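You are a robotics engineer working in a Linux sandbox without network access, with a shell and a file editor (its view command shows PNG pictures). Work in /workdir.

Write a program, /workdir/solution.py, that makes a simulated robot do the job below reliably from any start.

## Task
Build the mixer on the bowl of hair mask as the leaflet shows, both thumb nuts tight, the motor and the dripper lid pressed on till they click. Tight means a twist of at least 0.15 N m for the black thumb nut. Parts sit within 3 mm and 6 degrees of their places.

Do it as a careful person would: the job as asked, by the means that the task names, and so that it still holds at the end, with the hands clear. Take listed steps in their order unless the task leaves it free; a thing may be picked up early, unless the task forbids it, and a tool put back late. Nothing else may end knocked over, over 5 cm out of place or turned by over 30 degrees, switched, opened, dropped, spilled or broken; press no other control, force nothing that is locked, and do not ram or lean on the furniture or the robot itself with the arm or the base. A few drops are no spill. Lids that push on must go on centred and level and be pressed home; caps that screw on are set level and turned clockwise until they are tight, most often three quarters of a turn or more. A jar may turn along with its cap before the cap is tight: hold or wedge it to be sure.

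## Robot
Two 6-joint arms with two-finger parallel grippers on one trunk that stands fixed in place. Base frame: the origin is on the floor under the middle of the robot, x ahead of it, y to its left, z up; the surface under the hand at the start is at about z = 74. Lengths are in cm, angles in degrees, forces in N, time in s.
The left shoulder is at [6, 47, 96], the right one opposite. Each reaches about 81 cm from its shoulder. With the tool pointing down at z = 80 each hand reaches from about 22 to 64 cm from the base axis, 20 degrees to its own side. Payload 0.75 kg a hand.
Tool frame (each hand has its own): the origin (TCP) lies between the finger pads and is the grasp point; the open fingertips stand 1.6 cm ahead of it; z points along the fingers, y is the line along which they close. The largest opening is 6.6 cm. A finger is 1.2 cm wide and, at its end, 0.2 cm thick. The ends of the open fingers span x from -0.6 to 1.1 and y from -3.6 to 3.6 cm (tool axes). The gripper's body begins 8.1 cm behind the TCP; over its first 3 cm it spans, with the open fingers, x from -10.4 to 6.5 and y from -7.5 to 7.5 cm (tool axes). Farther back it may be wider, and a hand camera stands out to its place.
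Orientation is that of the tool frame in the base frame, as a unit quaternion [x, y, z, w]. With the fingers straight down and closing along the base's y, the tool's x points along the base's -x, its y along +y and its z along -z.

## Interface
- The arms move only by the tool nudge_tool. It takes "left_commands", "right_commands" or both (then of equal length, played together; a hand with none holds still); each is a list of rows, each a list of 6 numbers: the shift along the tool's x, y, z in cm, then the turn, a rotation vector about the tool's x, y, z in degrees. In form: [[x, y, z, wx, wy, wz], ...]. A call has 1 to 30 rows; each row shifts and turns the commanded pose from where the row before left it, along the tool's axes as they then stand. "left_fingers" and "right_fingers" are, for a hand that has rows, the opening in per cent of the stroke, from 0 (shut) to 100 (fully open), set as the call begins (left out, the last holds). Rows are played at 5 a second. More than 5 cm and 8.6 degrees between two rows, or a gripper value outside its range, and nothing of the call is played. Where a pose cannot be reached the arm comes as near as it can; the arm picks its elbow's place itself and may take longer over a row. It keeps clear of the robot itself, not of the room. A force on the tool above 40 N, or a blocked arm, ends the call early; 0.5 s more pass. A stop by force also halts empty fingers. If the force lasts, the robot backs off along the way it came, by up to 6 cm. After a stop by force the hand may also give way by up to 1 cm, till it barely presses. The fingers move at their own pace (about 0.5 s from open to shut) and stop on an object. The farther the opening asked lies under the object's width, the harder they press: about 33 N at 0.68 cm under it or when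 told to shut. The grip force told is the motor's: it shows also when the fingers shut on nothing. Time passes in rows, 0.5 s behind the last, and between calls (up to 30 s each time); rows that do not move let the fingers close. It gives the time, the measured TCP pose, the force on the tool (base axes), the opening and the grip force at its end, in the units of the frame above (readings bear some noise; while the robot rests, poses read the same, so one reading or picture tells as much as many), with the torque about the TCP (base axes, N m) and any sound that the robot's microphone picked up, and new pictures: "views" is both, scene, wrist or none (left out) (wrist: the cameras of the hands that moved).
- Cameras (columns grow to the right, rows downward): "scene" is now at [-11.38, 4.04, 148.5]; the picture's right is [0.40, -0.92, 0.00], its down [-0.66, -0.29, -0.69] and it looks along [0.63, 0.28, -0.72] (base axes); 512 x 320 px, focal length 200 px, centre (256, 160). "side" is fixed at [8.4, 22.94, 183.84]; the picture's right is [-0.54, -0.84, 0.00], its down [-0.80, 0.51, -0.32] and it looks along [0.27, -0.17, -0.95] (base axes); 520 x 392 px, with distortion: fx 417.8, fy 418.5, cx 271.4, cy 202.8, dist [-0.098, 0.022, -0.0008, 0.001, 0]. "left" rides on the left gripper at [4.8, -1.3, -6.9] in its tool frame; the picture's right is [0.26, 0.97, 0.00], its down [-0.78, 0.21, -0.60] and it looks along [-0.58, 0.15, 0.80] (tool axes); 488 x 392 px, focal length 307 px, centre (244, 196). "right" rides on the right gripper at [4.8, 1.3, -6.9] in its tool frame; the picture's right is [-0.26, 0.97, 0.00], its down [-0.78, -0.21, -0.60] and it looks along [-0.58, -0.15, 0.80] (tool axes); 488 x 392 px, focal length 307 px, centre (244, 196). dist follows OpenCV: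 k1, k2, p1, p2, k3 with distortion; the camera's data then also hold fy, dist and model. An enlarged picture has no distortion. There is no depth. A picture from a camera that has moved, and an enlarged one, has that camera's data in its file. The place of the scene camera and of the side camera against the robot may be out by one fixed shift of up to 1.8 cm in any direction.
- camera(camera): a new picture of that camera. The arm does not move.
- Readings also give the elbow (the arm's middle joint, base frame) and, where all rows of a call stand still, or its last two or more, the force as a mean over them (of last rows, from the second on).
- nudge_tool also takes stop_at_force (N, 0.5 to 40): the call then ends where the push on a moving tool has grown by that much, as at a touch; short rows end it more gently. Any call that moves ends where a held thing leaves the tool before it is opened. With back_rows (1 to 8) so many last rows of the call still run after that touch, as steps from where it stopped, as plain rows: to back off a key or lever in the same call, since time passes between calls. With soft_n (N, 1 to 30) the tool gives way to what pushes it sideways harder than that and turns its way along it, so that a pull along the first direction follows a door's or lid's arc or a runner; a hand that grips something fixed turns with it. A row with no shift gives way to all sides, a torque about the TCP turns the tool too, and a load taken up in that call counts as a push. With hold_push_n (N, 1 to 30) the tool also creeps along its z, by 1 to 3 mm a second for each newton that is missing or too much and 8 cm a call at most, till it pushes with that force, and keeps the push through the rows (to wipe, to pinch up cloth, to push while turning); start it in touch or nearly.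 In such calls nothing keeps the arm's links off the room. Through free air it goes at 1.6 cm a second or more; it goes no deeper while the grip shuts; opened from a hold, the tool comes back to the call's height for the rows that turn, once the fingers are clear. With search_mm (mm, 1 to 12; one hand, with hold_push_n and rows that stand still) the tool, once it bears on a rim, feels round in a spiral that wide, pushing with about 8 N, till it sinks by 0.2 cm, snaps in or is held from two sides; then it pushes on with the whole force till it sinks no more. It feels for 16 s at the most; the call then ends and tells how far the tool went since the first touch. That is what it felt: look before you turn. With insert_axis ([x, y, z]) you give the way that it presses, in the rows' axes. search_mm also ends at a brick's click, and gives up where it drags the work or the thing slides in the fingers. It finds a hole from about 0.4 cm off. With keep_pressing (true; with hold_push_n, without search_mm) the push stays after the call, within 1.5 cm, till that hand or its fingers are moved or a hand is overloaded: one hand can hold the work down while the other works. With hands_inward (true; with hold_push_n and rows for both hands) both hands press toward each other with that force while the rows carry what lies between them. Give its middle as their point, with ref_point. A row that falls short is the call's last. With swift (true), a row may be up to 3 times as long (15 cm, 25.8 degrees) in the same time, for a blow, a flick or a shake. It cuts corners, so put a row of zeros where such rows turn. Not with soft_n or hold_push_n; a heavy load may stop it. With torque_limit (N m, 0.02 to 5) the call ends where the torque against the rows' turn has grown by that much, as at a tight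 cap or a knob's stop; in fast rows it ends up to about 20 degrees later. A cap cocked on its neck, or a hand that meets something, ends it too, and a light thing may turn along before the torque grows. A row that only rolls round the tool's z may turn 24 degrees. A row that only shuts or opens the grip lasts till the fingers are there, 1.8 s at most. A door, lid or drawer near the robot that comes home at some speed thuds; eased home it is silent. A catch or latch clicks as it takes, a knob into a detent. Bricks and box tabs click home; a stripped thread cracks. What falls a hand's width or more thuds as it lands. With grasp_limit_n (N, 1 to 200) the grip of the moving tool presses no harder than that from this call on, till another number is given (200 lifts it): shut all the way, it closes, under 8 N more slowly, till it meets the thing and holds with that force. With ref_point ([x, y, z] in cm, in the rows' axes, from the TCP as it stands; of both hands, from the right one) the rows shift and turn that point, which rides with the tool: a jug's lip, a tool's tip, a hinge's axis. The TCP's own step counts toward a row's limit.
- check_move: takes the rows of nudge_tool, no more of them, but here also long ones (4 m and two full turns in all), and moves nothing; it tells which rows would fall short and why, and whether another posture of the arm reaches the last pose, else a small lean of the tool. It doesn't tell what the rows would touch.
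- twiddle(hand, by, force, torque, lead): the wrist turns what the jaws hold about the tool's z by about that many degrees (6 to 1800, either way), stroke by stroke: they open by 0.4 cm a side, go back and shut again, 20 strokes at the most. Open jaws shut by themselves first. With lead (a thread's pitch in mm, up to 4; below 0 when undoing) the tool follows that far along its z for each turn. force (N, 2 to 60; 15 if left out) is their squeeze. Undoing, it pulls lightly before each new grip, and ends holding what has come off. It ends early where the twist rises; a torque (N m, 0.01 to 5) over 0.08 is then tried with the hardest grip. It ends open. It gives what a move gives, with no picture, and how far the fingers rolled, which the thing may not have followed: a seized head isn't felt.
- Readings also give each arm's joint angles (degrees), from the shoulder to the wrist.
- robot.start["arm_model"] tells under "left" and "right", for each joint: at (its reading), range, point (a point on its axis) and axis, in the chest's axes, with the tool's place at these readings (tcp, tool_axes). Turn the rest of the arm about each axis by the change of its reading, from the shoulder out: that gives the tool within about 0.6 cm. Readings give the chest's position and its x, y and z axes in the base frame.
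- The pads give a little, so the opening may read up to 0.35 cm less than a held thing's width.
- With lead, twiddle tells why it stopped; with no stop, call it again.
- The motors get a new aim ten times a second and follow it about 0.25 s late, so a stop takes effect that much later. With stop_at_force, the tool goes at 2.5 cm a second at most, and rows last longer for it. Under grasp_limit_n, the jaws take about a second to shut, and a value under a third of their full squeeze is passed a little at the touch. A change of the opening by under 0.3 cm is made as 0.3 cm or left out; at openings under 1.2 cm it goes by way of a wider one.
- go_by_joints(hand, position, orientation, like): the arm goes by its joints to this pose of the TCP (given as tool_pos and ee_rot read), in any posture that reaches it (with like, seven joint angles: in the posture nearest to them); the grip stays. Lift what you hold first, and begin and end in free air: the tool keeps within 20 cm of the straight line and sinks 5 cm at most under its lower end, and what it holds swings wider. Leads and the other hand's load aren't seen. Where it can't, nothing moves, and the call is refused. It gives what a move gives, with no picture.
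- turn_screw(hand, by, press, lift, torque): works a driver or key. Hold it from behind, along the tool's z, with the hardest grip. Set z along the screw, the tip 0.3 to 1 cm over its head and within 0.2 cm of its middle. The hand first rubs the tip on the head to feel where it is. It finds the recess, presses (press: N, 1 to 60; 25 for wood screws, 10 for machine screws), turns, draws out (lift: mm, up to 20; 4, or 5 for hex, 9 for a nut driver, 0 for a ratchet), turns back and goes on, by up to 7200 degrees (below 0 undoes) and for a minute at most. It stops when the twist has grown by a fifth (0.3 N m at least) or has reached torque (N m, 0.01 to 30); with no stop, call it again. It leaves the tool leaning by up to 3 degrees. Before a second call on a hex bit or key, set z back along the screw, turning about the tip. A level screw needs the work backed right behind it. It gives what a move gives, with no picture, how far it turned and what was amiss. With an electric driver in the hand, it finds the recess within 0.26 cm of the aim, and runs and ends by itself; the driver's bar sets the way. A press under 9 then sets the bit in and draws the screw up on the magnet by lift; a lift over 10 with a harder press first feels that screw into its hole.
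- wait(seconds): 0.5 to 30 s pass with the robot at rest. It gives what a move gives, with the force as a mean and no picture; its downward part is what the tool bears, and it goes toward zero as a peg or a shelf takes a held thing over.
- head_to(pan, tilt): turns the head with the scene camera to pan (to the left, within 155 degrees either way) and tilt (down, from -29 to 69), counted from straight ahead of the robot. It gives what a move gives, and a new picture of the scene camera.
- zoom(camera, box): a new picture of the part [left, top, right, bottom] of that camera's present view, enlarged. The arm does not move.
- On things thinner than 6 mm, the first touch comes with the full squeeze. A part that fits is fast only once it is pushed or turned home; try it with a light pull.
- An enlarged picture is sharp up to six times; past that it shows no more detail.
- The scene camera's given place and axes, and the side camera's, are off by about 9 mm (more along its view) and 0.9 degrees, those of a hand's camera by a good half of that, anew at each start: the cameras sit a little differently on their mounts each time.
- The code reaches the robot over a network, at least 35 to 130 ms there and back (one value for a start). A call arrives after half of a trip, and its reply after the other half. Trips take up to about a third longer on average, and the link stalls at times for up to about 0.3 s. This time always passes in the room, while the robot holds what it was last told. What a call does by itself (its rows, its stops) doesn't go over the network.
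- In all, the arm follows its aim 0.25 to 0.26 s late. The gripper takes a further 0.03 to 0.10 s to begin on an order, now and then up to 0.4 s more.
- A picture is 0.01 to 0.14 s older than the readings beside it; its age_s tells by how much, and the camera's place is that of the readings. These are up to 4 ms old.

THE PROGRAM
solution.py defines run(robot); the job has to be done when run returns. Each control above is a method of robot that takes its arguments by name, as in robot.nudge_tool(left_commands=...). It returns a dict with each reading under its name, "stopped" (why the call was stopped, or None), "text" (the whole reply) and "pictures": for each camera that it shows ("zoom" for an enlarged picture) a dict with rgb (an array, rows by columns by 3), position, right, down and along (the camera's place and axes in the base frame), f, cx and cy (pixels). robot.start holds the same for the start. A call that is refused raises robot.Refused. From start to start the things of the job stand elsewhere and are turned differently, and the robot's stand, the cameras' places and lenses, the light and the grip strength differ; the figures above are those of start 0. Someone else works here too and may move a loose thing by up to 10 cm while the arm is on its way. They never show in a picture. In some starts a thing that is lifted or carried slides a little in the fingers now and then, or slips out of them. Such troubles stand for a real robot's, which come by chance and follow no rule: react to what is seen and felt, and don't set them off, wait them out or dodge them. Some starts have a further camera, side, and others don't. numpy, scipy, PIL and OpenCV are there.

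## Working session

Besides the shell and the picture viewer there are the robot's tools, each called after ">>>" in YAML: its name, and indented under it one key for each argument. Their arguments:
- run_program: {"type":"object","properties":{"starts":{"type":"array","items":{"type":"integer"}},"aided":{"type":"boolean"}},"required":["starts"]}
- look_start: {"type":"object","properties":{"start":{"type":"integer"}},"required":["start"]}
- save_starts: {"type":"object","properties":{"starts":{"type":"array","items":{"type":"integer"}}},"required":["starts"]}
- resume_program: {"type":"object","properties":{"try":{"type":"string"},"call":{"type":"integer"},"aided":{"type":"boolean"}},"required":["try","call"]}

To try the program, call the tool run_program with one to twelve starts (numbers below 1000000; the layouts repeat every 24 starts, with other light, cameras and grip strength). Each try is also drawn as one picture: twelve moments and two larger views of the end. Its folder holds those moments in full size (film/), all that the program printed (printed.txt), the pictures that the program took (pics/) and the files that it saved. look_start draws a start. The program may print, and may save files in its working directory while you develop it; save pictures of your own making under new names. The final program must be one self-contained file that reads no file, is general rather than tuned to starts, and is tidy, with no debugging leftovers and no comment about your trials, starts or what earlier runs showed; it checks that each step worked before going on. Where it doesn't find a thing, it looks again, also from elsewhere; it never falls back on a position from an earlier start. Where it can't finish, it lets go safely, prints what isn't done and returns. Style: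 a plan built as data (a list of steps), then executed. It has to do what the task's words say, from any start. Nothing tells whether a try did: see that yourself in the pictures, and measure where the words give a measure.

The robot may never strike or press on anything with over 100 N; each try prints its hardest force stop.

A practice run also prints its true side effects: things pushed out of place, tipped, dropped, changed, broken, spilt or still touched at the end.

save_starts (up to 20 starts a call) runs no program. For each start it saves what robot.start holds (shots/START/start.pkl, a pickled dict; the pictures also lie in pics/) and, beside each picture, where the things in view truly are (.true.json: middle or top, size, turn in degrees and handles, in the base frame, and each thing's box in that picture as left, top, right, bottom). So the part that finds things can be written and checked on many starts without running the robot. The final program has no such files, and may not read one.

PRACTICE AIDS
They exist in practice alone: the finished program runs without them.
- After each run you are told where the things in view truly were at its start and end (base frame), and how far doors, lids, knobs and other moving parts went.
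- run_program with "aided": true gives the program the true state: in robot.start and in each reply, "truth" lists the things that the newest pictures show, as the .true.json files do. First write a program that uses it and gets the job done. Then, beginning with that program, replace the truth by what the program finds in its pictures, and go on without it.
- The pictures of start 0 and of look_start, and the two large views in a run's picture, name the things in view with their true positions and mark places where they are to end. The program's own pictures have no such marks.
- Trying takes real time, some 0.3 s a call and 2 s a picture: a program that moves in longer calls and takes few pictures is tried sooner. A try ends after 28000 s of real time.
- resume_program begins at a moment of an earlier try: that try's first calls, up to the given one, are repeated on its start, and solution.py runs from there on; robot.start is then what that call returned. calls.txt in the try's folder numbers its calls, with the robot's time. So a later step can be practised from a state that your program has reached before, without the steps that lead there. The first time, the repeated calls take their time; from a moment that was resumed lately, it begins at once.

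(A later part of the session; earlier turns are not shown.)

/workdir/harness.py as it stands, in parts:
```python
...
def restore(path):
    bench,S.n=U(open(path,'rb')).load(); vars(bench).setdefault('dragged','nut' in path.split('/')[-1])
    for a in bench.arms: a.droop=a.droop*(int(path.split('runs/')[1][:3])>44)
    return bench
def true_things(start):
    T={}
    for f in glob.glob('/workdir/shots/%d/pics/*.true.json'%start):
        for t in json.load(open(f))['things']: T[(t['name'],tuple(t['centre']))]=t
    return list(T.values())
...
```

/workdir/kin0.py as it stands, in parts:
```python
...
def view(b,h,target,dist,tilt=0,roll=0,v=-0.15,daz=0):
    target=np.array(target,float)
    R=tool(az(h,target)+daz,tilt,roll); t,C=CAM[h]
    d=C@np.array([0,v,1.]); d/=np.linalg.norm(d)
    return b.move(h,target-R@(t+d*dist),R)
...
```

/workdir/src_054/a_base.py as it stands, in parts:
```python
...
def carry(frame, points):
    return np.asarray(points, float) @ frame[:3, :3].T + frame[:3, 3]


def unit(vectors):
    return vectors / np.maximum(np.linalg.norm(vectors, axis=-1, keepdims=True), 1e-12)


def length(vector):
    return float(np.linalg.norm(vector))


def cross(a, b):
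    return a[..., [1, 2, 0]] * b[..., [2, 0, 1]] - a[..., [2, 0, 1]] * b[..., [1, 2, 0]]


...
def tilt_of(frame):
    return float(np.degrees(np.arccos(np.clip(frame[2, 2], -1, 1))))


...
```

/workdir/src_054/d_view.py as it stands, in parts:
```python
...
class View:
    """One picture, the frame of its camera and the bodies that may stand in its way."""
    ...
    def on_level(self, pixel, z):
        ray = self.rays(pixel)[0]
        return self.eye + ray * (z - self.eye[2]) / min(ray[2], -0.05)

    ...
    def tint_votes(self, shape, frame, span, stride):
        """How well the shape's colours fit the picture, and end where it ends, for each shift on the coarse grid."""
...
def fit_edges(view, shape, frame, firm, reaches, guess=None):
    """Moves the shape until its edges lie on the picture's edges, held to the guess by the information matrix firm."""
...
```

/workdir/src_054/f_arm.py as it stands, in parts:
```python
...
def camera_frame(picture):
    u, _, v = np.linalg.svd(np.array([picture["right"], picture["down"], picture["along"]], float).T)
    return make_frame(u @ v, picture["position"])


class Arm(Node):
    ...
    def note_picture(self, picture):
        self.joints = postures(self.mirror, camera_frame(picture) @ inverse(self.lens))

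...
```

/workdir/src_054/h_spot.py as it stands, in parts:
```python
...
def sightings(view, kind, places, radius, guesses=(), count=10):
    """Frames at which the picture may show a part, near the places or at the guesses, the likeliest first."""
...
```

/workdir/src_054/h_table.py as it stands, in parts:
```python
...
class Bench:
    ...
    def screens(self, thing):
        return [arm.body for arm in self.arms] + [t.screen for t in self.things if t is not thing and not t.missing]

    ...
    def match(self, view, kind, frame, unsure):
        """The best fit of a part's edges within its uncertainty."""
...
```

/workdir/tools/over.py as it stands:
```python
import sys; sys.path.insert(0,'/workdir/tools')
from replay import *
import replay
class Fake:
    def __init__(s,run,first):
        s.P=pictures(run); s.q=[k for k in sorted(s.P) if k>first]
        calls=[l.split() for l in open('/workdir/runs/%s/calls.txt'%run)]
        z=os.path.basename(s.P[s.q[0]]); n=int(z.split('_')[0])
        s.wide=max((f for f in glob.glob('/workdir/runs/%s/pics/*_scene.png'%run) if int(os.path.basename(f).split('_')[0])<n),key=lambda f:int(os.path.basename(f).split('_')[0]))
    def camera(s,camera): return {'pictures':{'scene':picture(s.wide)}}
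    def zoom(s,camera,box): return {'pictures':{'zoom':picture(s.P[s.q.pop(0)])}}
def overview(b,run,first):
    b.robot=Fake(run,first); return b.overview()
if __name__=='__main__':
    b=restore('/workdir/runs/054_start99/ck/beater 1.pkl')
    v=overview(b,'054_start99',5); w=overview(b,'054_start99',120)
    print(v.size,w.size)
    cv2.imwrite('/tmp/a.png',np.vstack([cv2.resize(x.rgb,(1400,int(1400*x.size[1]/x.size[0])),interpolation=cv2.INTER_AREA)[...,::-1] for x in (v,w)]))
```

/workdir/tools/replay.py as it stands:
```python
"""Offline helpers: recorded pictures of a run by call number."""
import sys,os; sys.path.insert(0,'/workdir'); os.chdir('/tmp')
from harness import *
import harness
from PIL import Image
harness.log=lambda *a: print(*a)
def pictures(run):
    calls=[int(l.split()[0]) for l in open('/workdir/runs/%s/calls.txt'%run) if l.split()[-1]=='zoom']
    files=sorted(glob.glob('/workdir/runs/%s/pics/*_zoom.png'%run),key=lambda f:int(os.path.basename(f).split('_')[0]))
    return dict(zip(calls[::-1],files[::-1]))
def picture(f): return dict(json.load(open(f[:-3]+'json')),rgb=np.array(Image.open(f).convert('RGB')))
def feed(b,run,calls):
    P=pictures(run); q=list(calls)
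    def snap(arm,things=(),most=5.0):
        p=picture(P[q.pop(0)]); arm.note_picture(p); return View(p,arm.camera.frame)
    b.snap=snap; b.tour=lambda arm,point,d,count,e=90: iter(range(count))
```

View /tmp/a.png

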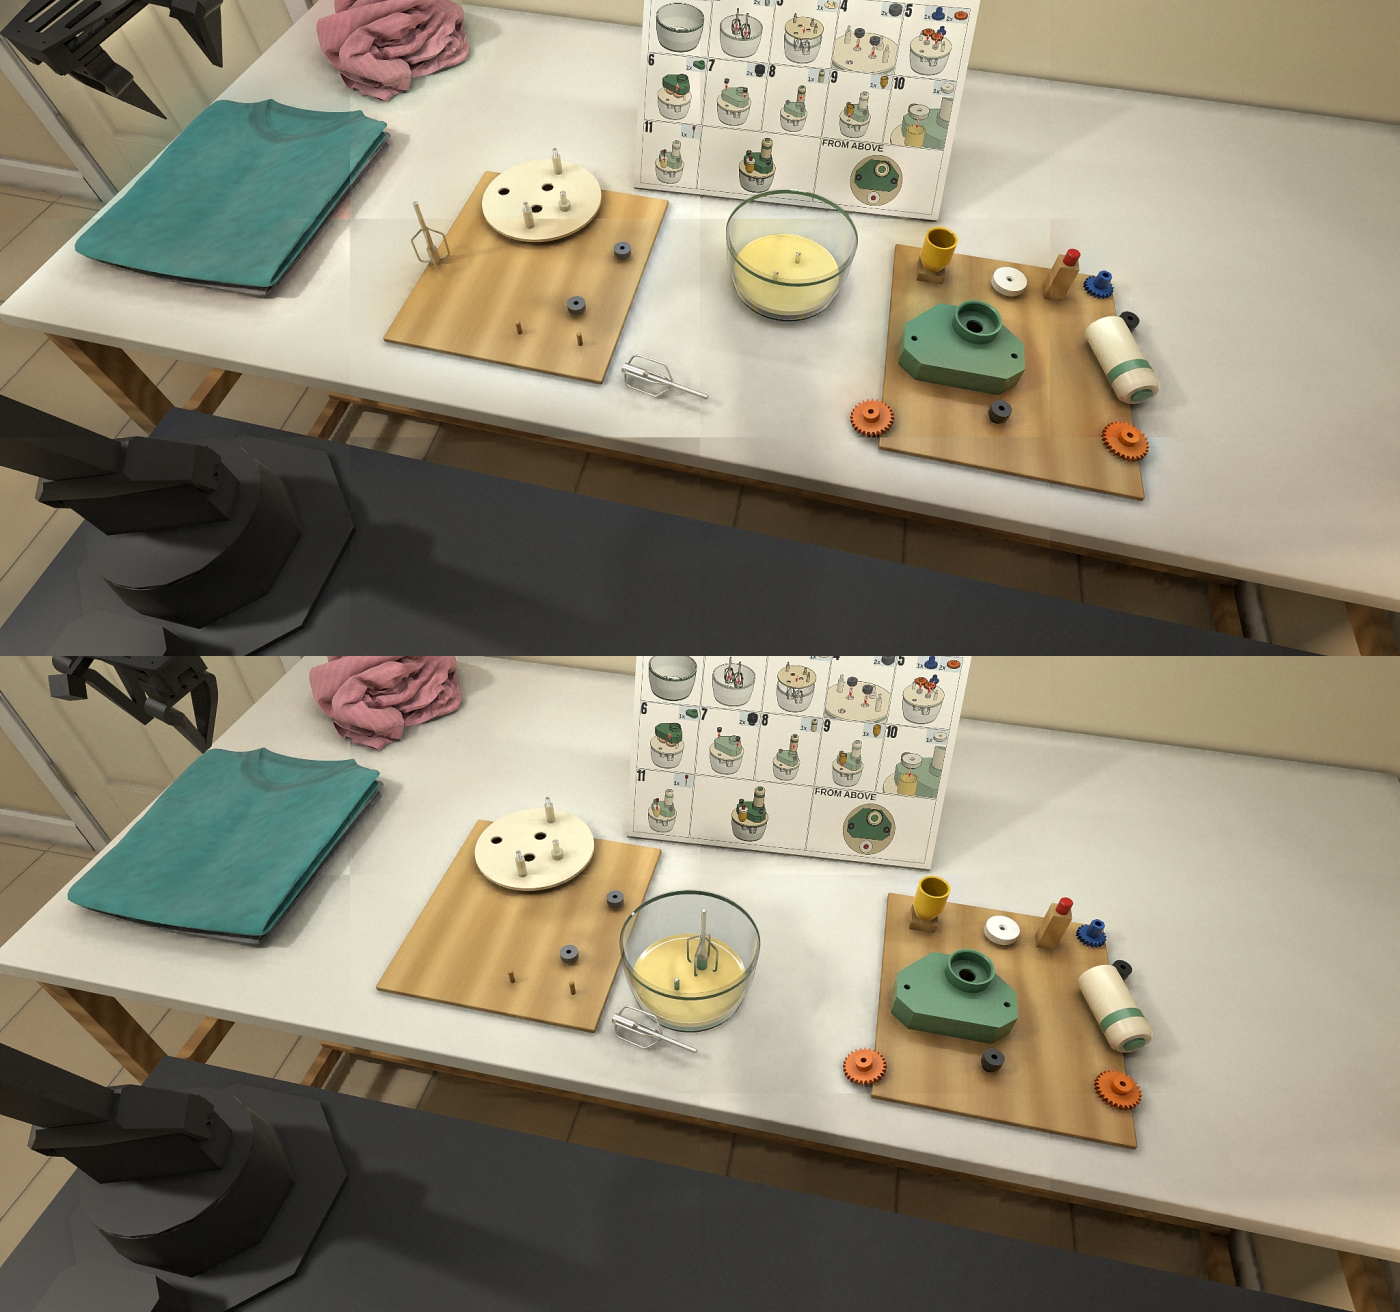

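```bash
cd /workdir && cat > /tmp/t8.py <<'E'
import sys; sys.path.insert(0,'/workdir/tools')
from over import *
b=restore('/workdir/runs/054_start99/ck/survey of the bench.pkl')
for t in b.all(BEATER): t.missing=True
def show(view,places,r):
    view.screens=b.screens(None)
    for s in sightings(view,BEATER,places,r)[:7]:
        fit=fit_edges(view,BEATER.shape,s.frame,np.eye(6)*1e4,(2,))
        print('  %.2f'%s.score,carry(s.frame,BEATER.shape.centre),'tilt %d'%tilt_of(s.frame),'edges %.2f worst %.2f seen %d tint %.2f'%(fit.score,fit.worst,fit.seen,view.tint_votes(BEATER.shape,s.frame,0,2)[0,0]))
grid=lambda sp:[(x, y) for x in range(23 + sp // 2, 73, sp) for y in range(-46 + sp // 2, 82, sp)]
print('first'); show(overview(b,'054_start99',5),grid(16),9.6)
b=restore('/workdir/runs/054_start99/ck/beater 1.pkl')
for t in b.all(BEATER): t.missing=t.parent is None
print('second'); show(overview(b,'054_start99',120),grid(16),9.6)
P=pictures('054_start99')
for k in sorted(P):
    if 135<k<175 or k in (188,213,236):
        p=picture(P[k])
        if p['f']>330: continue
        arm=b.left if abs(p['position'][1])>-99 else b.right
        arm.note_picture(p); v=View(p,arm.camera.frame); print(k,np.array(p['position']),v.on_level(v.size/2,75)); show(v,grid(6),3.6)
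E
python3 /tmp/t8.py 2>&1 | head -70
```

```text
first
  0.50 [48.78 50.15 79.02] tilt 0 edges 0.55 worst 0.41 seen 237 tint 0.56
  0.35 [37.32 16.56 73.76] tilt 96 edges 0.48 worst 0.35 seen 241 tint 0.39
  0.35 [37.3  16.55 73.79] tilt 96 edges 0.48 worst 0.35 seen 241 tint 0.40
  0.24 [66.68 27.92 75.29] tilt 94 edges 0.19 worst 0.16 seen 221 tint 0.40
  0.23 [51.29 12.25 80.15] tilt 7 edges 0.16 worst 0.05 seen 214 tint 0.56
  0.22 [45.2  65.25 75.85] tilt 100 edges 0.28 worst 0.00 seen 207 tint 0.60
  0.21 [50.59 51.65 79.54] tilt 2 edges 0.22 worst 0.02 seen 247 tint 0.43
second
  0.41 [66.82 23.5  76.16] tilt 98 edges 0.50 worst 0.09 seen 65 tint 0.67
  0.31 [36.7  16.77 73.87] tilt 94 edges 0.46 worst 0.29 seen 238 tint 0.36
  0.28 [66.97 23.68 76.02] tilt 103 edges 0.51 worst 0.00 seen 68 tint 0.69
  0.23 [69.12 26.26 79.9 ] tilt 9 edges 0.18 worst 0.12 seen 179 tint 0.43
  0.23 [65.92 27.77 75.99] tilt 100 edges 0.20 worst 0.17 seen 157 tint 0.43
  0.23 [49.3  14.   80.37] tilt 4 edges 0.18 worst 0.00 seen 84 tint 0.53
  0.21 [66.03 27.51 76.01] tilt 89 edges 0.23 worst 0.19 seen 163 tint 0.41
137 [ 51.31  33.47 100.24] [63.13 26.01 75.  ]
  0.24 [66.62 28.21 76.9 ] tilt 99 edges 0.35 worst 0.00 seen 103 tint 0.66
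  0.24 [68.5  23.69 74.31] tilt 81 edges 0.35 worst 0.00 seen 114 tint 0.67
  0.22 [65.78 26.46 82.14] tilt 11 edges 0.10 worst 0.07 seen 204 tint 0.54
  0.20 [59.98 31.93 77.66] tilt 16 edges 0.17 worst 0.00 seen 69 tint 0.45
  0.19 [71.34 39.88 79.69] tilt 6 edges 0.04 worst 0.02 seen 34 tint 0.71
  0.19 [52.85  4.15 80.4 ] tilt 10 edges 0.18 worst 0.01 seen 66 tint 0.45
  0.16 [66.34 27.64 75.55] tilt 94 edges 0.07 worst 0.03 seen 102 tint 0.74
139 [55.2  25.12 95.44] [74.72 26.62 75.  ]
  0.28 [68.38 23.77 74.52] tilt 97 edges 0.36 worst 0.06 seen 190 tint 0.68
  0.26 [69.39  4.12 75.15] tilt 122 edges 0.51 worst 0.02 seen 15 tint 0.45
  0.26 [68.97  9.09 75.27] tilt 101 edges 0.39 worst 0.01 seen 211 tint 0.57
  0.24 [68.97 14.99 74.6 ] tilt 103 edges 0.36 worst 0.02 seen 187 tint 0.51
  0.23 [67.32 15.46 77.11] tilt 64 edges 0.37 worst 0.01 seen 215 tint 0.50
  0.22 [68.23  6.17 76.99] tilt 28 edges 0.24 worst 0.01 seen 81 tint 0.50
  0.20 [67.19  6.19 78.66] tilt 29 edges 0.24 worst 0.01 seen 77 tint 0.43
141 [51.94 29.02 95.67] [65.7  34.29 75.  ]
  0.26 [58.6  31.21 75.85] tilt 48 edges 0.09 worst 0.01 seen 170 tint 0.45
  0.22 [53.01 40.14 73.76] tilt 12 edges 0.15 worst 0.01 seen 78 tint 0.63
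  0.22 [57.54 31.64 79.37] tilt 14 edges 0.14 worst 0.01 seen 125 tint 0.57
  0.21 [69.16 52.24 79.84] tilt 8 edges 0.20 worst 0.01 seen 13 tint 0.59
  0.19 [66.4  28.09 76.22] tilt 87 edges 0.22 worst 0.09 seen 50 tint 0.56
  0.19 [65.57 52.89 80.81] tilt 10 edges 0.07 worst 0.01 seen 136 tint 0.67
  0.18 [70.98 53.9  75.86] tilt 116 edges 0.20 worst 0.02 seen 47 tint 0.57
143 [ 50.99  47.89 100.25] [56.83 55.94 75.  ]
  0.27 [39.24 69.09 76.16] tilt 123 edges 0.28 worst 0.18 seen 39 tint 0.67
  0.27 [39.41 68.92 76.77] tilt 101 edges 0.11 worst 0.00 seen 47 tint 0.57
  0.20 [41.67 49.52 80.17] tilt 8 edges 0.26 worst 0.01 seen 11 tint 0.52
  0.19 [59.99 48.87 80.28] tilt 6 edges 0.27 worst 0.00 seen 19 tint 0.46
  0.18 [57.88 36.4  80.6 ] tilt 6 edges 0.10 worst 0.08 seen 76 tint 0.39
  0.18 [52.25 39.66 76.08] tilt 106 edges 0.14 worst 0.01 seen 55 tint 0.47
  0.17 [52.06 42.72 79.48] tilt 2 edges 0.06 worst 0.02 seen 146 tint 0.48
145 [54.94 46.96 98.16] [64.4  53.02 75.  ]
  0.23 [60.76 48.27 78.47] tilt 17 edges 0.18 worst 0.01 seen 124 tint 0.62
  0.19 [48.51 49.64 79.85] tilt 7 edges 0.19 worst 0.01 seen 75 tint 0.42
  0.19 [53.57 43.58 75.99] tilt 93 edges 0.12 worst 0.01 seen 54 tint 0.64
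  0.18 [59.91 65.3  75.44] tilt 122 edges 0.18 worst 0.01 seen 46 tint 0.84
  0.18 [49.46 50.28 77.07] tilt 9 edges 0.10 worst 0.01 seen 96 tint 0.46
  0.16 [52.59 42.58 76.89] tilt 86 edges 0.26 worst 0.00 seen 53 tint 0.64
  0.16 [57.74 50.52 77.5 ] tilt 6 edges 0.13 worst 0.00 seen 126 tint 0.32
147 [55.27 46.89 99.7 ] [65.78 53.21 75.  ]
  0.23 [59.78 48.16 75.61] tilt 1 edges 0.17 worst 0.01 seen 86 tint 0.64
  0.22 [61.4  48.1  80.01] tilt 5 edges 0.17 worst 0.00 seen 123 tint 0.55
  0.21 [66.85 28.88 79.86] tilt 9 edges 0.25 worst 0.02 seen 14 tint 0.47
  0.19 [70.61 29.49 79.8 ] tilt 2 edges 0.12 worst 0.02 seen 31 tint 0.70
  0.19 [61.4  50.41 77.86] tilt 6 edges 0.16 worst 0.00 seen 154 tint 0.41
  0.18 [57.05 47.68 79.45] tilt 2 edges 0.11 worst 0.01 seen 131 tint 0.44
  0.17 [57.71 40.22 79.43] tilt 8 edges 0.11 worst 0.07 seen 29 tint 0.32
168 [59.67 40.1  98.91] [62.87 57.62 75.  ]
  0.22 [60.57 48.21 75.69] tilt 90 edges 0.15 worst 0.13 seen 169 tint 0.67
  0.22 [39.08 68.4  77.05] tilt 130 edges 0.36 worst 0.01 seen 38 tint 0.60
  0.22 [60.58 48.25 75.72] tilt 91 edges 0.14 worst 0.12 seen 170 tint 0.66
  0.20 [60.28 62.64 77.24] tilt 94 edges 0.27 worst 0.00 seen 60 tint 0.59
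  0.18 [67.61 61.36 79.48] tilt 0 edges 0.07 worst 0.06 seen 262 tint 0.44
```

```bash
cd /workdir && ls shots | sort -n | tr '\n' ' '; cat > /tmp/t9.py <<'E'
import sys; sys.path.insert(0,'/workdir/tools')
from over import *
harness.log=lambda *a: None
grid=lambda sp:[(x, y) for x in range(23 + sp // 2, 73, sp) for y in range(-46 + sp // 2, 82, sp)]
rows=[]
for run in sorted(os.path.basename(d) for d in glob.glob('/workdir/runs/05[34]_start*'))[int(sys.argv[1])::2]:
    st=int(run.split('start')[1]); T=[t for t in true_things(st%24) if t['name']=='wire beater']
    b=restore('/workdir/runs/%s/ck/survey of the bench.pkl'%run)
    for t in b.all(BEATER): t.missing=True
    for a in b.arms: a.joints=np.r_[PARKED[a.side],0.]
    b.head.local=camera_frame(picture(Fake(run,1).wide))
    view=overview(b,run,1); view.screens=b.screens(None); out=[]; seen=[]
    for s in sightings(view,BEATER,grid(16),9.6)[:8]:
        fit=fit_edges(view,BEATER.shape,s.frame,np.eye(6)*1e4,(2,)); c=carry(s.frame,BEATER.shape.centre)
        if any(length(c-o)<1 for o in seen): continue
        seen.append(c)
        ok=any(length(cross(unit(c-view.eye),np.array(t['centre'])-view.eye))<3.5 for t in T)
        row=(ok,s.score,fit.score,fit.worst,fit.seen,view.tint_votes(BEATER.shape,s.frame,0,2)[0,0],tilt_of(s.frame))
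        if len(out)<4: out.append('%s %.2f e%.2f w%.2f n%d t%.2f a%d'%(('T' if ok else 'f',)+row[1:]))
    print(run[9:],' | '.join(out),flush=True)
E
(python3 /tmp/t9.py 0 > /tmp/o0 2>&1 &  python3 /tmp/t9.py 1 > /tmp/o1 2>&1; wait); echo; cat /tmp/o0 /tmp/o1
```

```text
0 1 2 3 4 5 6 7 8 9 10 11 12 13 14 15 16 17 18 19 
40 T 0.53 e0.56 w0.40 n247 t0.71 a1 | T 0.47 e0.44 w0.35 n237 t0.69 a0 | T 0.34 e0.35 w0.22 n239 t0.74 a87 | T 0.28 e0.31 w0.12 n250 t0.47 a1
53 T 0.50 e0.46 w0.42 n184 t0.69 a0 | T 0.44 e0.41 w0.33 n208 t0.61 a0 | T 0.37 e0.39 w0.26 n182 t0.65 a89 | T 0.29 e0.25 w0.23 n255 t0.58 a87
76 T 0.55 e0.60 w0.43 n215 t0.66 a0 | T 0.44 e0.44 w0.37 n245 t0.53 a0 | T 0.39 e0.42 w0.34 n210 t0.58 a85 | T 0.23 e0.20 w0.06 n239 t0.47 a6
81 T 0.47 e0.51 w0.40 n208 t0.52 a0 | T 0.46 e0.40 w0.38 n208 t0.71 a0 | T 0.29 e0.34 w0.23 n240 t0.48 a80 | T 0.29 e0.28 w0.18 n193 t0.83 a101
83 T 0.52 e0.50 w0.42 n238 t0.76 a0 | T 0.44 e0.50 w0.33 n235 t0.51 a1 | T 0.36 e0.39 w0.24 n218 t0.77 a99 | T 0.24 e0.21 w0.06 n219 t0.49 a0
86 T 0.49 e0.45 w0.40 n241 t0.76 a0 | T 0.39 e0.45 w0.20 n228 t0.61 a0 | T 0.37 e0.39 w0.25 n230 t0.84 a98 | T 0.28 e0.31 w0.09 n253 t0.49 a6
101 T 0.46 e0.40 w0.38 n229 t0.67 a0 | T 0.43 e0.42 w0.33 n221 t0.55 a1 | T 0.30 e0.26 w0.22 n241 t0.56 a90 | f 0.22 e0.21 w0.01 n223 t0.49 a5
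104 T 0.47 e0.45 w0.37 n241 t0.73 a0 | T 0.43 e0.39 w0.32 n255 t0.81 a0 | T 0.40 e0.44 w0.30 n236 t0.78 a77 | T 0.24 e0.18 w0.03 n263 t0.57 a6
113 T 0.52 e0.56 w0.41 n214 t0.62 a1 | T 0.39 e0.43 w0.34 n201 t0.45 a1 | T 0.23 e0.24 w0.06 n233 t0.42 a10 | f 0.23 e0.40 w0.05 n232 t0.40 a88
115 T 0.51 e0.50 w0.40 n180 t0.71 a1 | T 0.44 e0.41 w0.33 n246 t0.69 a1 | T 0.41 e0.40 w0.32 n255 t0.73 a82 | T 0.33 e0.35 w0.23 n225 t0.71 a89
96 T 0.52 e0.51 w0.44 n224 t0.70 a0 | T 0.50 e0.49 w0.41 n193 t0.62 a0 | f 0.30 e0.25 w0.13 n163 t0.69 a124 | f 0.26 e0.24 w0.07 n170 t0.53 a11
98 T 0.54 e0.56 w0.44 n197 t0.71 a0 | T 0.49 e0.46 w0.41 n193 t0.68 a0 | T 0.31 e0.28 w0.23 n248 t0.59 a92 | T 0.28 e0.21 w0.18 n102 t0.82 a103
49 T 0.54 e0.57 w0.43 n247 t0.69 a1 | T 0.51 e0.51 w0.40 n254 t0.62 a1 | f 0.31 e0.40 w0.26 n229 t0.43 a98 | T 0.25 e0.19 w0.09 n269 t0.52 a0
56 T 0.49 e0.47 w0.40 n237 t0.74 a0 | T 0.46 e0.43 w0.35 n242 t0.82 a0 | T 0.42 e0.46 w0.32 n240 t0.77 a83 | T 0.41 e0.46 w0.33 n234 t0.75 a79
78 T 0.36 e0.53 w0.32 n222 t0.41 a90 | f 0.27 e0.21 w0.08 n234 t0.62 a7 | T 0.27 e0.36 w0.19 n240 t0.41 a90 | T 0.25 e0.24 w0.17 n244 t0.51 a91
82 T 0.52 e0.54 w0.44 n216 t0.60 a0 | T 0.51 e0.51 w0.43 n220 t0.71 a0 | T 0.45 e0.50 w0.38 n212 t0.64 a73 | T 0.26 e0.23 w0.18 n256 t0.56 a85
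84 T 0.53 e0.53 w0.40 n215 t0.67 a0 | T 0.44 e0.44 w0.37 n241 t0.54 a0 | f 0.27 e0.41 w0.16 n227 t0.39 a97 | f 0.27 e0.34 w0.10 n238 t0.54 a105
87 T 0.48 e0.47 w0.38 n233 t0.75 a0 | T 0.48 e0.48 w0.37 n214 t0.67 a1 | T 0.37 e0.43 w0.22 n236 t0.80 a95 | T 0.25 e0.17 w0.07 n244 t0.64 a1
103 T 0.52 e0.54 w0.39 n268 t0.64 a1 | T 0.47 e0.44 w0.36 n253 t0.75 a0 | T 0.46 e0.55 w0.37 n254 t0.66 a82 | T 0.38 e0.42 w0.27 n235 t0.80 a96
109 T 0.52 e0.48 w0.46 n216 t0.65 a0 | T 0.46 e0.45 w0.32 n254 t0.65 a0 | T 0.36 e0.38 w0.26 n206 t0.74 a100 | T 0.36 e0.40 w0.24 n234 t0.73 a90
114 T 0.54 e0.56 w0.46 n192 t0.69 a1 | T 0.49 e0.60 w0.50 n192 t0.43 a1 | T 0.40 e0.46 w0.31 n198 t0.70 a93 | f 0.26 e0.23 w0.04 n200 t0.60 a17
78 T 0.39 e0.49 w0.28 n231 t0.46 a90 | T 0.28 e0.36 w0.21 n238 t0.41 a90 | f 0.28 e0.22 w0.09 n247 t0.59 a5 | T 0.23 e0.12 w0.08 n268 t0.55 a2
97 T 0.54 e0.55 w0.45 n247 t0.75 a0 | T 0.49 e0.49 w0.40 n247 t0.60 a0 | T 0.41 e0.48 w0.29 n242 t0.63 a81 | f 0.33 e0.44 w0.26 n229 t0.45 a101
99 T 0.54 e0.58 w0.45 n219 t0.71 a0 | T 0.45 e0.53 w0.36 n209 t0.73 a84 | T 0.36 e0.48 w0.35 n241 t0.42 a93 | f 0.24 e0.20 w0.18 n221 t0.41 a91
```

```bash
cd /workdir && cat > /tmp/t10.py <<'E'
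import sys; sys.path.insert(0,'/workdir/tools')
from over import *
import re
harness.log=lambda *a: None
for run in sorted(os.path.basename(d) for d in glob.glob('/workdir/runs/05[34]_start*'))[int(sys.argv[1])::2]:
    L=open('/workdir/runs/%s/log.txt'%run).read().split('\n'); P=pictures(run); out=[]
    b=restore('/workdir/runs/%s/ck/survey of the bench.pkl'%run)
    for t in b.all(BEATER): t.missing=True
    for l in L:
        m=re.match(r'\s*(\d+) IDENT beater \[(.*?)\] tilt (\d+) true \[(.*?)\]',l)
        if m and length(np.array(m[4].split(),float))<2:
            c=np.array(m[2].split(),float); ks=[k for k in sorted(P) if k<=int(m[1])][-3:]
            for k in ks:
                p=picture(P[k]); arm=b.left; arm.note_picture(p); v=View(p,arm.camera.frame); v.screens=b.screens(None)
                ss=[s for s in sightings(v,BEATER,[c],2.0,(),3) if length(carry(s.frame,BEATER.shape.centre)-c)<2]
                if ss:
                    fit=fit_edges(v,BEATER.shape,ss[0].frame,np.eye(6)*1e4,(2,)); out.append('%.2f e%.2f w%.2f a%s'%(ss[0].score,fit.score,fit.worst,m[3]))
    print(run[9:],' | '.join(out),flush=True)
E
(python3 /tmp/t10.py 0 > /tmp/o0 2>&1 &  python3 /tmp/t10.py 1 > /tmp/o1 2>&1; wait); cat /tmp/o0 /tmp/o1 | cut -c1-170
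```

```text
40 0.40 e0.43 w0.36 a0 | 0.45 e0.50 w0.47 a0 | 0.44 e0.41 w0.34 a0 | 0.41 e0.36 w0.29 a0 | 0.46 e0.44 w0.38 a0 | 0.56 e0.59 w0.46 a0
53 0.34 e0.28 w0.27 a0 | 0.42 e0.38 w0.32 a0 | 0.47 e0.45 w0.36 a0 | 0.34 e0.25 w0.21 a0 | 0.41 e0.37 w0.31 a0 | 0.37 e0.37 w0.34 a0
76 0.44 e0.42 w0.36 a0 | 0.50 e0.51 w0.46 a0 | 0.43 e0.46 w0.33 a0 | 0.39 e0.34 w0.28 a0 | 0.51 e0.49 w0.45 a0 | 0.53 e0.50 w0.46 a0
81 0.41 e0.36 w0.30 a0 | 0.49 e0.46 w0.40 a0 | 0.38 e0.31 w0.27 a0 | 0.38 e0.32 w0.25 a0 | 0.48 e0.45 w0.39 a0 | 0.41 e0.43 w0.39 a0
83 0.37 e0.29 w0.25 a0 | 0.47 e0.47 w0.40 a0 | 0.46 e0.45 w0.43 a0 | 0.38 e0.31 w0.26 a0 | 0.48 e0.48 w0.44 a0 | 0.41 e0.51 w0.48 a0
86 0.40 e0.34 w0.32 a0 | 0.47 e0.43 w0.39 a0 | 0.44 e0.50 w0.45 a0 | 0.45 e0.40 w0.37 a0 | 0.51 e0.50 w0.43 a0 | 0.45 e0.46 w0.33 a0
101 0.39 e0.37 w0.29 a0 | 0.48 e0.49 w0.45 a0 | 0.46 e0.44 w0.36 a0 | 0.41 e0.36 w0.31 a0 | 0.47 e0.46 w0.40 a0 | 0.40 e0.45 w0.34 a0
104 0.34 e0.29 w0.22 a0 | 0.47 e0.42 w0.39 a0 | 0.47 e0.44 w0.37 a0 | 0.37 e0.29 w0.26 a0 | 0.52 e0.50 w0.46 a0 | 0.47 e0.48 w0.39 a0
113 0.30 e0.20 w0.16 a0 | 0.45 e0.39 w0.37 a0 | 0.35 e0.51 w0.46 a0 | 0.43 e0.40 w0.35 a0 | 0.46 e0.54 w0.44 a0 | 0.43 e0.43 w0.31 a0
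115 0.48 e0.42 w0.39 a0 | 0.50 e0.46 w0.44 a0 | 0.55 e0.56 w0.47 a0 | 0.41 e0.36 w0.30 a0 | 0.47 e0.44 w0.37 a0 | 0.47 e0.50 w0.40 a0
96 0.36 e0.29 w0.26 a0 | 0.50 e0.50 w0.41 a0 | 0.53 e0.54 w0.45 a0 | 0.38 e0.31 w0.23 a0 | 0.53 e0.52 w0.47 a0 | 0.43 e0.45 w0.42 a0
98 0.39 e0.36 w0.27 a0 | 0.48 e0.46 w0.38 a0 | 0.42 e0.45 w0.35 a0 | 0.39 e0.33 w0.28 a0 | 0.49 e0.45 w0.40 a0 | 0.43 e0.52 w0.40 a0
49 0.38 e0.32 w0.27 a0 | 0.44 e0.40 w0.35 a0 | 0.45 e0.53 w0.48 a0 | 0.38 e0.33 w0.27 a0 | 0.46 e0.43 w0.37 a0 | 0.48 e0.47 w0.35 a0
56 0.38 e0.34 w0.27 a0 | 0.49 e0.46 w0.42 a0 | 0.45 e0.41 w0.34 a0 | 0.33 e0.25 w0.18 a0 | 0.47 e0.45 w0.39 a0 | 0.49 e0.46 w0.40 a0
78 0.26 e0.26 w0.13 a90 | 0.40 e0.49 w0.31 a90 | 0.18 e0.20 w0.06 a90 | 0.34 e0.47 w0.32 a90 | 0.41 e0.57 w0.35 a90 | 0.41 e0.54 w0.30 a90 | 0.31 e0.35 w0.18 a89 | 0.43 e
82 0.45 e0.44 w0.39 a0 | 0.52 e0.55 w0.52 a0 | 0.49 e0.50 w0.46 a0 | 0.44 e0.42 w0.38 a0 | 0.47 e0.52 w0.45 a0 | 0.51 e0.50 w0.48 a0
84 0.43 e0.39 w0.32 a0 | 0.49 e0.48 w0.45 a0 | 0.54 e0.51 w0.49 a0 | 0.37 e0.30 w0.23 a0 | 0.51 e0.49 w0.43 a0 | 0.43 e0.45 w0.42 a0
87 0.49 e0.47 w0.38 a0 | 0.54 e0.54 w0.51 a0 | 0.51 e0.49 w0.43 a0 | 0.37 e0.31 w0.25 a0 | 0.48 e0.45 w0.40 a0 | 0.42 e0.50 w0.41 a0
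103 0.44 e0.41 w0.37 a0 | 0.55 e0.57 w0.51 a0 | 0.48 e0.51 w0.33 a0 | 0.42 e0.40 w0.36 a0 | 0.48 e0.52 w0.47 a0 | 0.47 e0.46 w0.37 a0
109 0.42 e0.37 w0.32 a0 | 0.52 e0.51 w0.46 a0 | 0.54 e0.56 w0.48 a0 | 0.39 e0.34 w0.26 a0 | 0.48 e0.46 w0.41 a0 | 0.44 e0.47 w0.30 a0
114 0.41 e0.36 w0.33 a0 | 0.49 e0.47 w0.43 a0 | 0.48 e0.46 w0.38 a0 | 0.38 e0.33 w0.26 a0 | 0.50 e0.48 w0.42 a0 | 0.36 e0.39 w0.33 a0
78 0.27 e0.34 w0.18 a89 | 0.40 e0.56 w0.33 a89 | 0.34 e0.45 w0.31 a89 | 0.29 e0.33 w0.28 a89 | 0.36 e0.51 w0.22 a89 | 0.34 e0.46 w0.28 a89 | 0.31 e0.38 w0.18 a89 | 0.39 e
97 0.39 e0.33 w0.29 a0 | 0.44 e0.39 w0.36 a0 | 0.47 e0.60 w0.55 a0 | 0.43 e0.41 w0.34 a0 | 0.54 e0.54 w0.48 a0 | 0.55 e0.58 w0.44 a0
99 0.35 e0.30 w0.25 a0 | 0.44 e0.43 w0.39 a0 | 0.46 e0.50 w0.34 a0
```

```bash
cd /workdir && python3 - <<'E'
import glob,re,numpy as np
for f in sorted(glob.glob('runs/05[34]_start*/log.txt')+glob.glob('runs/04[6-9]_start*/log.txt')):
    seen=set()
    for l in open(f):
        m=re.match(r'\s*(\d+)\s+m [lr] (.*?) score (\S+) seen (\d+) step \[(.*?)\] chi (\d+) true \[(.*?)\] tilt (\S+)',l)
        if m and int(m[1])>66:
            s=np.array(m[5].split(),float)
            if int(m[4])<75 and (np.linalg.norm(s[:3])>0.6 or np.linalg.norm(s[3:5])>8) and (m[1],m[2]) not in seen:
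                seen.add((m[1],m[2])); print(f[5:17],m[1],m[2],m[3],'n',m[4],'step %.1f %.0f'%(np.linalg.norm(s[:3]),np.linalg.norm(s[3:5])),'err',m[7],m[8])
E
```

```text
046_start49/ 285 beater 0.59 n 38 step 0.8 0 err  0.16  0.16 -0.01 0.5/1
046_start49/ 321 beater 0.86 n 37 step 0.7 0 err  0.14  0.17 -0.06 0.5/1
046_start49/ 382 beater 0.57 n 38 step 0.7 0 err 0.17 0.19 0.   0.5/1
046_start49/ 848 drip pin 0.55 n 48 step 1.1 14 err  0.46 -0.55 -0.39 10.5/0
046_start49/ 870 drip pin 0.49 n 68 step 0.6 1 err 0.33 0.79 0.11 0.9/0
046_start53/ 307 beater 0.42 n 44 step 0.7 0 err -0.31 -0.08  0.03 0.1/1
046_start53/ 379 beater 0.57 n 38 step 0.9 0 err -0.23 -0.08  0.04 0.1/2
046_start53/ 830 cover 0.54 n 65 step 0.8 1 err -0.   -0.22 -0.25 0.6/0
046_start53/ 950 lid 0.55 n 20 step 0.6 1 err -0.49  0.02  0.1  0.4/0
046_start53/ 1030 drip pin 0.35 n 67 step 0.9 18 err  0.49  0.44 -0.33 9.0/0
046_start56/ 350 beater 0.76 n 39 step 0.7 0 err -0.31  0.06  0.14 0.3/1
046_start56/ 444 drip pin 0.78 n 48 step 0.4 15 err -0.11  0.24 -0.31 6.3/0
046_start56/ 929 beater 0.34 n 65 step 1.5 3 err -0.03  0.14  0.05 2.4/3
046_start56/ 949 beater 0.31 n 64 step 0.8 1 err -0.13  0.07  0.03 0.4/1
046_start56/ 1156 drip pin 0.40 n 48 step 2.9 29 err 14.74 60.05 73.1  18.1/90
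046_start65/ 380 beater 0.57 n 40 step 0.8 0 err 0.58 0.38 0.08 0.3/2
046_start66/ 764 beater 0.40 n 69 step 0.7 4 err -0.08  0.68  0.08 3.7/3
046_start72/ 848 beater 0.38 n 62 step 0.9 2 err  0.29 -0.47  0.04 2.4/2
046_start74/ 664 beater 0.34 n 42 step 1.0 1 err -0.44  0.33 -0.01 1.4/0
046_start74/ 804 drip pin 0.76 n 48 step 1.4 14 err  0.24  0.38 -0.21 6.5/0
046_start74/ 851 beater 0.30 n 61 step 0.6 1 err -0.45  0.25  0.02 1.1/0
046_start75/ 534 blue gear 0.65 n 25 step 0.7 0 err 0.43 0.32 0.11 0.3/0
046_start75/ 759 beater 0.36 n 58 step 0.9 3 err 0.37 0.38 0.04 2.6/3
046_start75/ 914 drip pin 0.67 n 48 step 1.7 9 err  1.07 -0.26 -0.21 9.9/0
046_start76/ 315 beater 0.66 n 38 step 0.7 0 err 0.39 0.11 0.07 0.1/2
046_start76/ 568 blue gear 0.38 n 40 step 0.8 0 err 0.37 0.13 0.06 0.1/0
046_start78/ 809 lid 0.32 n 50 step 1.1 2 err -1.1  -0.64  0.13 2.3/0
046_start79/ 320 beater 0.52 n 39 step 0.7 0 err 0.25 0.25 0.01 0.2/1
046_start79/ 468 lid 0.37 n 67 step 0.6 1 err 0.21 0.1  0.46 1.1/0
046_start79/ 891 drip pin 0.71 n 60 step 1.6 0 err  0.62  0.18 -0.15 0.2/0
049_start72/ 695 beater 0.38 n 61 step 0.6 2 err  0.09 -0.49  0.05 3.4/2
049_start72/ 710 beater 0.46 n 57 step 0.8 1 err  0.26 -0.43  0.05 2.4/1
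049_start72/ 862 drip pin 0.82 n 63 step 0.8 0 err -0.01 -0.62 -0.15 0.2/0
053_start40/ 205 beater 0.59 n 43 step 0.6 1 err 0.18 0.22 0.06 0.9/0
053_start49/ 811 beater 0.32 n 60 step 1.1 3 err  0.63  0.9  -0.01 9.4/3
053_start49/ 1034 drip pin 0.65 n 61 step 0.6 0 err  0.26 -0.08 -0.24 0.3/0
053_start53/ 410 lid 0.33 n 39 step 0.6 0 err -0.62  0.17 -0.04 0.1/0
053_start53/ 1060 drip pin 0.73 n 71 step 1.5 12 err -0.44  0.27 -0.18 0.2/0
053_start56/ 292 beater 0.61 n 39 step 0.6 0 err -0.37  0.11  0.15 0.4/2
053_start56/ 329 beater 0.63 n 40 step 1.0 0 err -0.31  0.11  0.08 0.4/2
053_start56/ 425 drip pin 0.72 n 72 step 0.7 1 err  0.25  0.82 -0.54 0.3/0
053_start56/ 839 beater 0.29 n 68 step 0.7 2 err -0.28  0.22  0.04 5.7/3
053_start76/ 785 beater 0.34 n 57 step 0.9 2 err -0.34  0.64  0.04 1.0/1
053_start76/ 957 drip pin 0.77 n 73 step 2.1 14 err  0.15  1.06 -0.63 0.6/0
053_start78/ 957 beater 0.37 n 72 step 1.1 0 err  1.27  0.62 -0.01 0.2/1
053_start78/ 1159 drip pin 0.61 n 71 step 1.2 16 err  0.98  0.58 -0.2  0.6/0
053_start78/ 1247 dripper 0.58 n 44 step 0.7 1 err 1.28 0.57 0.14 0.5/0
053_start78/ 1617 lid 0.47 n 39 step 0.6 2 err  1.67  0.91 -0.27 2.4/0
053_start82/ 314 beater 0.60 n 38 step 0.6 0 err  0.32 -0.03  0.06 0.1/0
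053_start82/ 349 beater 0.58 n 38 step 0.7 0 err 0.33 0.07 0.05 0.1/0
053_start83/ 253 beater 0.44 n 52 step 0.8 0 err  0.05  0.41 -0.01 0.4/1
053_start83/ 292 beater 0.60 n 39 step 0.7 0 err 0.13 0.25 0.01 0.5/2
053_start83/ 904 beater 0.47 n 37 step 0.6 2 err  0.02  0.4  -0.08 0.7/1
053_start84/ 347 beater 0.67 n 39 step 0.8 0 err  0.2  -0.34  0.04 0.5/1
053_start84/ 406 beater 0.62 n 39 step 0.7 0 err  0.19 -0.26  0.07 0.5/1
053_start84/ 982 drip pin 0.71 n 71 step 0.7 1 err  0.1  -0.49 -0.1  0.6/0
053_start84/ 1000 drip pin 0.78 n 66 step 1.7 18 err  0.21 -0.65 -0.02 0.5/0
053_start84/ 1034 drip pin 0.72 n 59 step 1.0 1 err  0.06 -0.35 -0.03 1.7/0
053_start87/ 918 drip pin 0.80 n 66 step 1.9 15 err -0.19  0.54 -0.26 0.9/0
054_start101 262 beater 0.40 n 61 step 2.8 2 err 23.98  1.37 -4.14 78.2/0
054_start103 975 drip pin 0.73 n 68 step 1.0 14 err  0.56  0.74 -0.35 0.5/0
054_start103 1061 dripper 0.66 n 43 step 0.7 0 err  0.24  0.77 -0.08 0.8/0
054_start104 312 beater 0.59 n 40 step 0.8 0 err -0.42 -0.28  0.16 0.4/2
054_start104 349 beater 0.55 n 39 step 0.7 0 err -0.41 -0.29  0.17 0.4/2
054_start104 440 drip pin 0.84 n 48 step 0.8 4 err -0.31  0.01 -0.08 4.3/0
054_start104 684 lid 0.68 n 56 step 0.9 0 err -0.3  -0.19 -0.03 0.8/0
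054_start104 800 beater 0.41 n 63 step 1.3 1 err -0.26 -0.16 -0.03 1.1/1
054_start104 1053 beater 0.40 n 63 step 0.9 0 err -0.44 -0.01 -0.05 0.7/1
054_start109 935 drip pin 0.29 n 70 step 2.3 5 err  0.24  2.12 -0.77 98.9/0
054_start109 1012 drip pin 0.72 n 65 step 1.0 21 err -0.    1.35 -0.28 20.7/21
054_start113 795 cover 0.50 n 55 step 1.2 1 err 0.2  0.47 0.05 0.1/0
054_start113 849 beater 0.33 n 61 step 0.7 2 err 0.35 0.56 0.04 3.0/3
054_start115 948 dripper lid 0.51 n 31 step 3.2 11 err -0.12  3.56 -0.09 10.8/0
054_start78/ 332 beater 0.66 n 38 step 0.7 0 err  0.39 -0.39  0.15 0.3/2
054_start78/ 608 blue gear 0.47 n 61 step 1.7 1 err  0.56 -0.25 -0.02 1.3/0
054_start78/ 672 blue gear 0.46 n 57 step 1.7 0 err  0.55 -0.32 -0.08 1.0/0
054_start78/ 831 thumb nut 0.45 n 19 step 0.6 0 err  0.58 -0.34 -0.05 0.6/0
054_start96/ 308 beater 0.54 n 40 step 0.7 0 err  0.   -0.08  0.03 0.2/2
054_start96/ 357 beater 0.62 n 38 step 0.7 0 err -0.   -0.03  0.05 0.1/1
054_start96/ 569 thumb nut 0.57 n 74 step 1.5 27 err -0.97  0.34  0.06 60.7/0
054_start96/ 886 drip pin 0.67 n 49 step 1.4 7 err  0.12 -0.72 -0.25 7.4/0
054_start97/ 704 beater 0.29 n 38 step 0.6 0 err 0.04 0.36 0.03 3.7/2
054_start97/ 720 beater 0.38 n 71 step 0.7 1 err 0.1  0.3  0.03 0.8/1
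054_start97/ 887 drip pin 0.64 n 49 step 1.4 14 err  0.34 -0.02 -0.2  8.3/0
054_start98/ 284 beater 0.61 n 40 step 0.7 0 err -0.52  0.05  0.14 0.3/2
054_start98/ 960 drip pin 0.61 n 48 step 1.3 15 err -0.26 -0.47 -0.24 8.4/0
```

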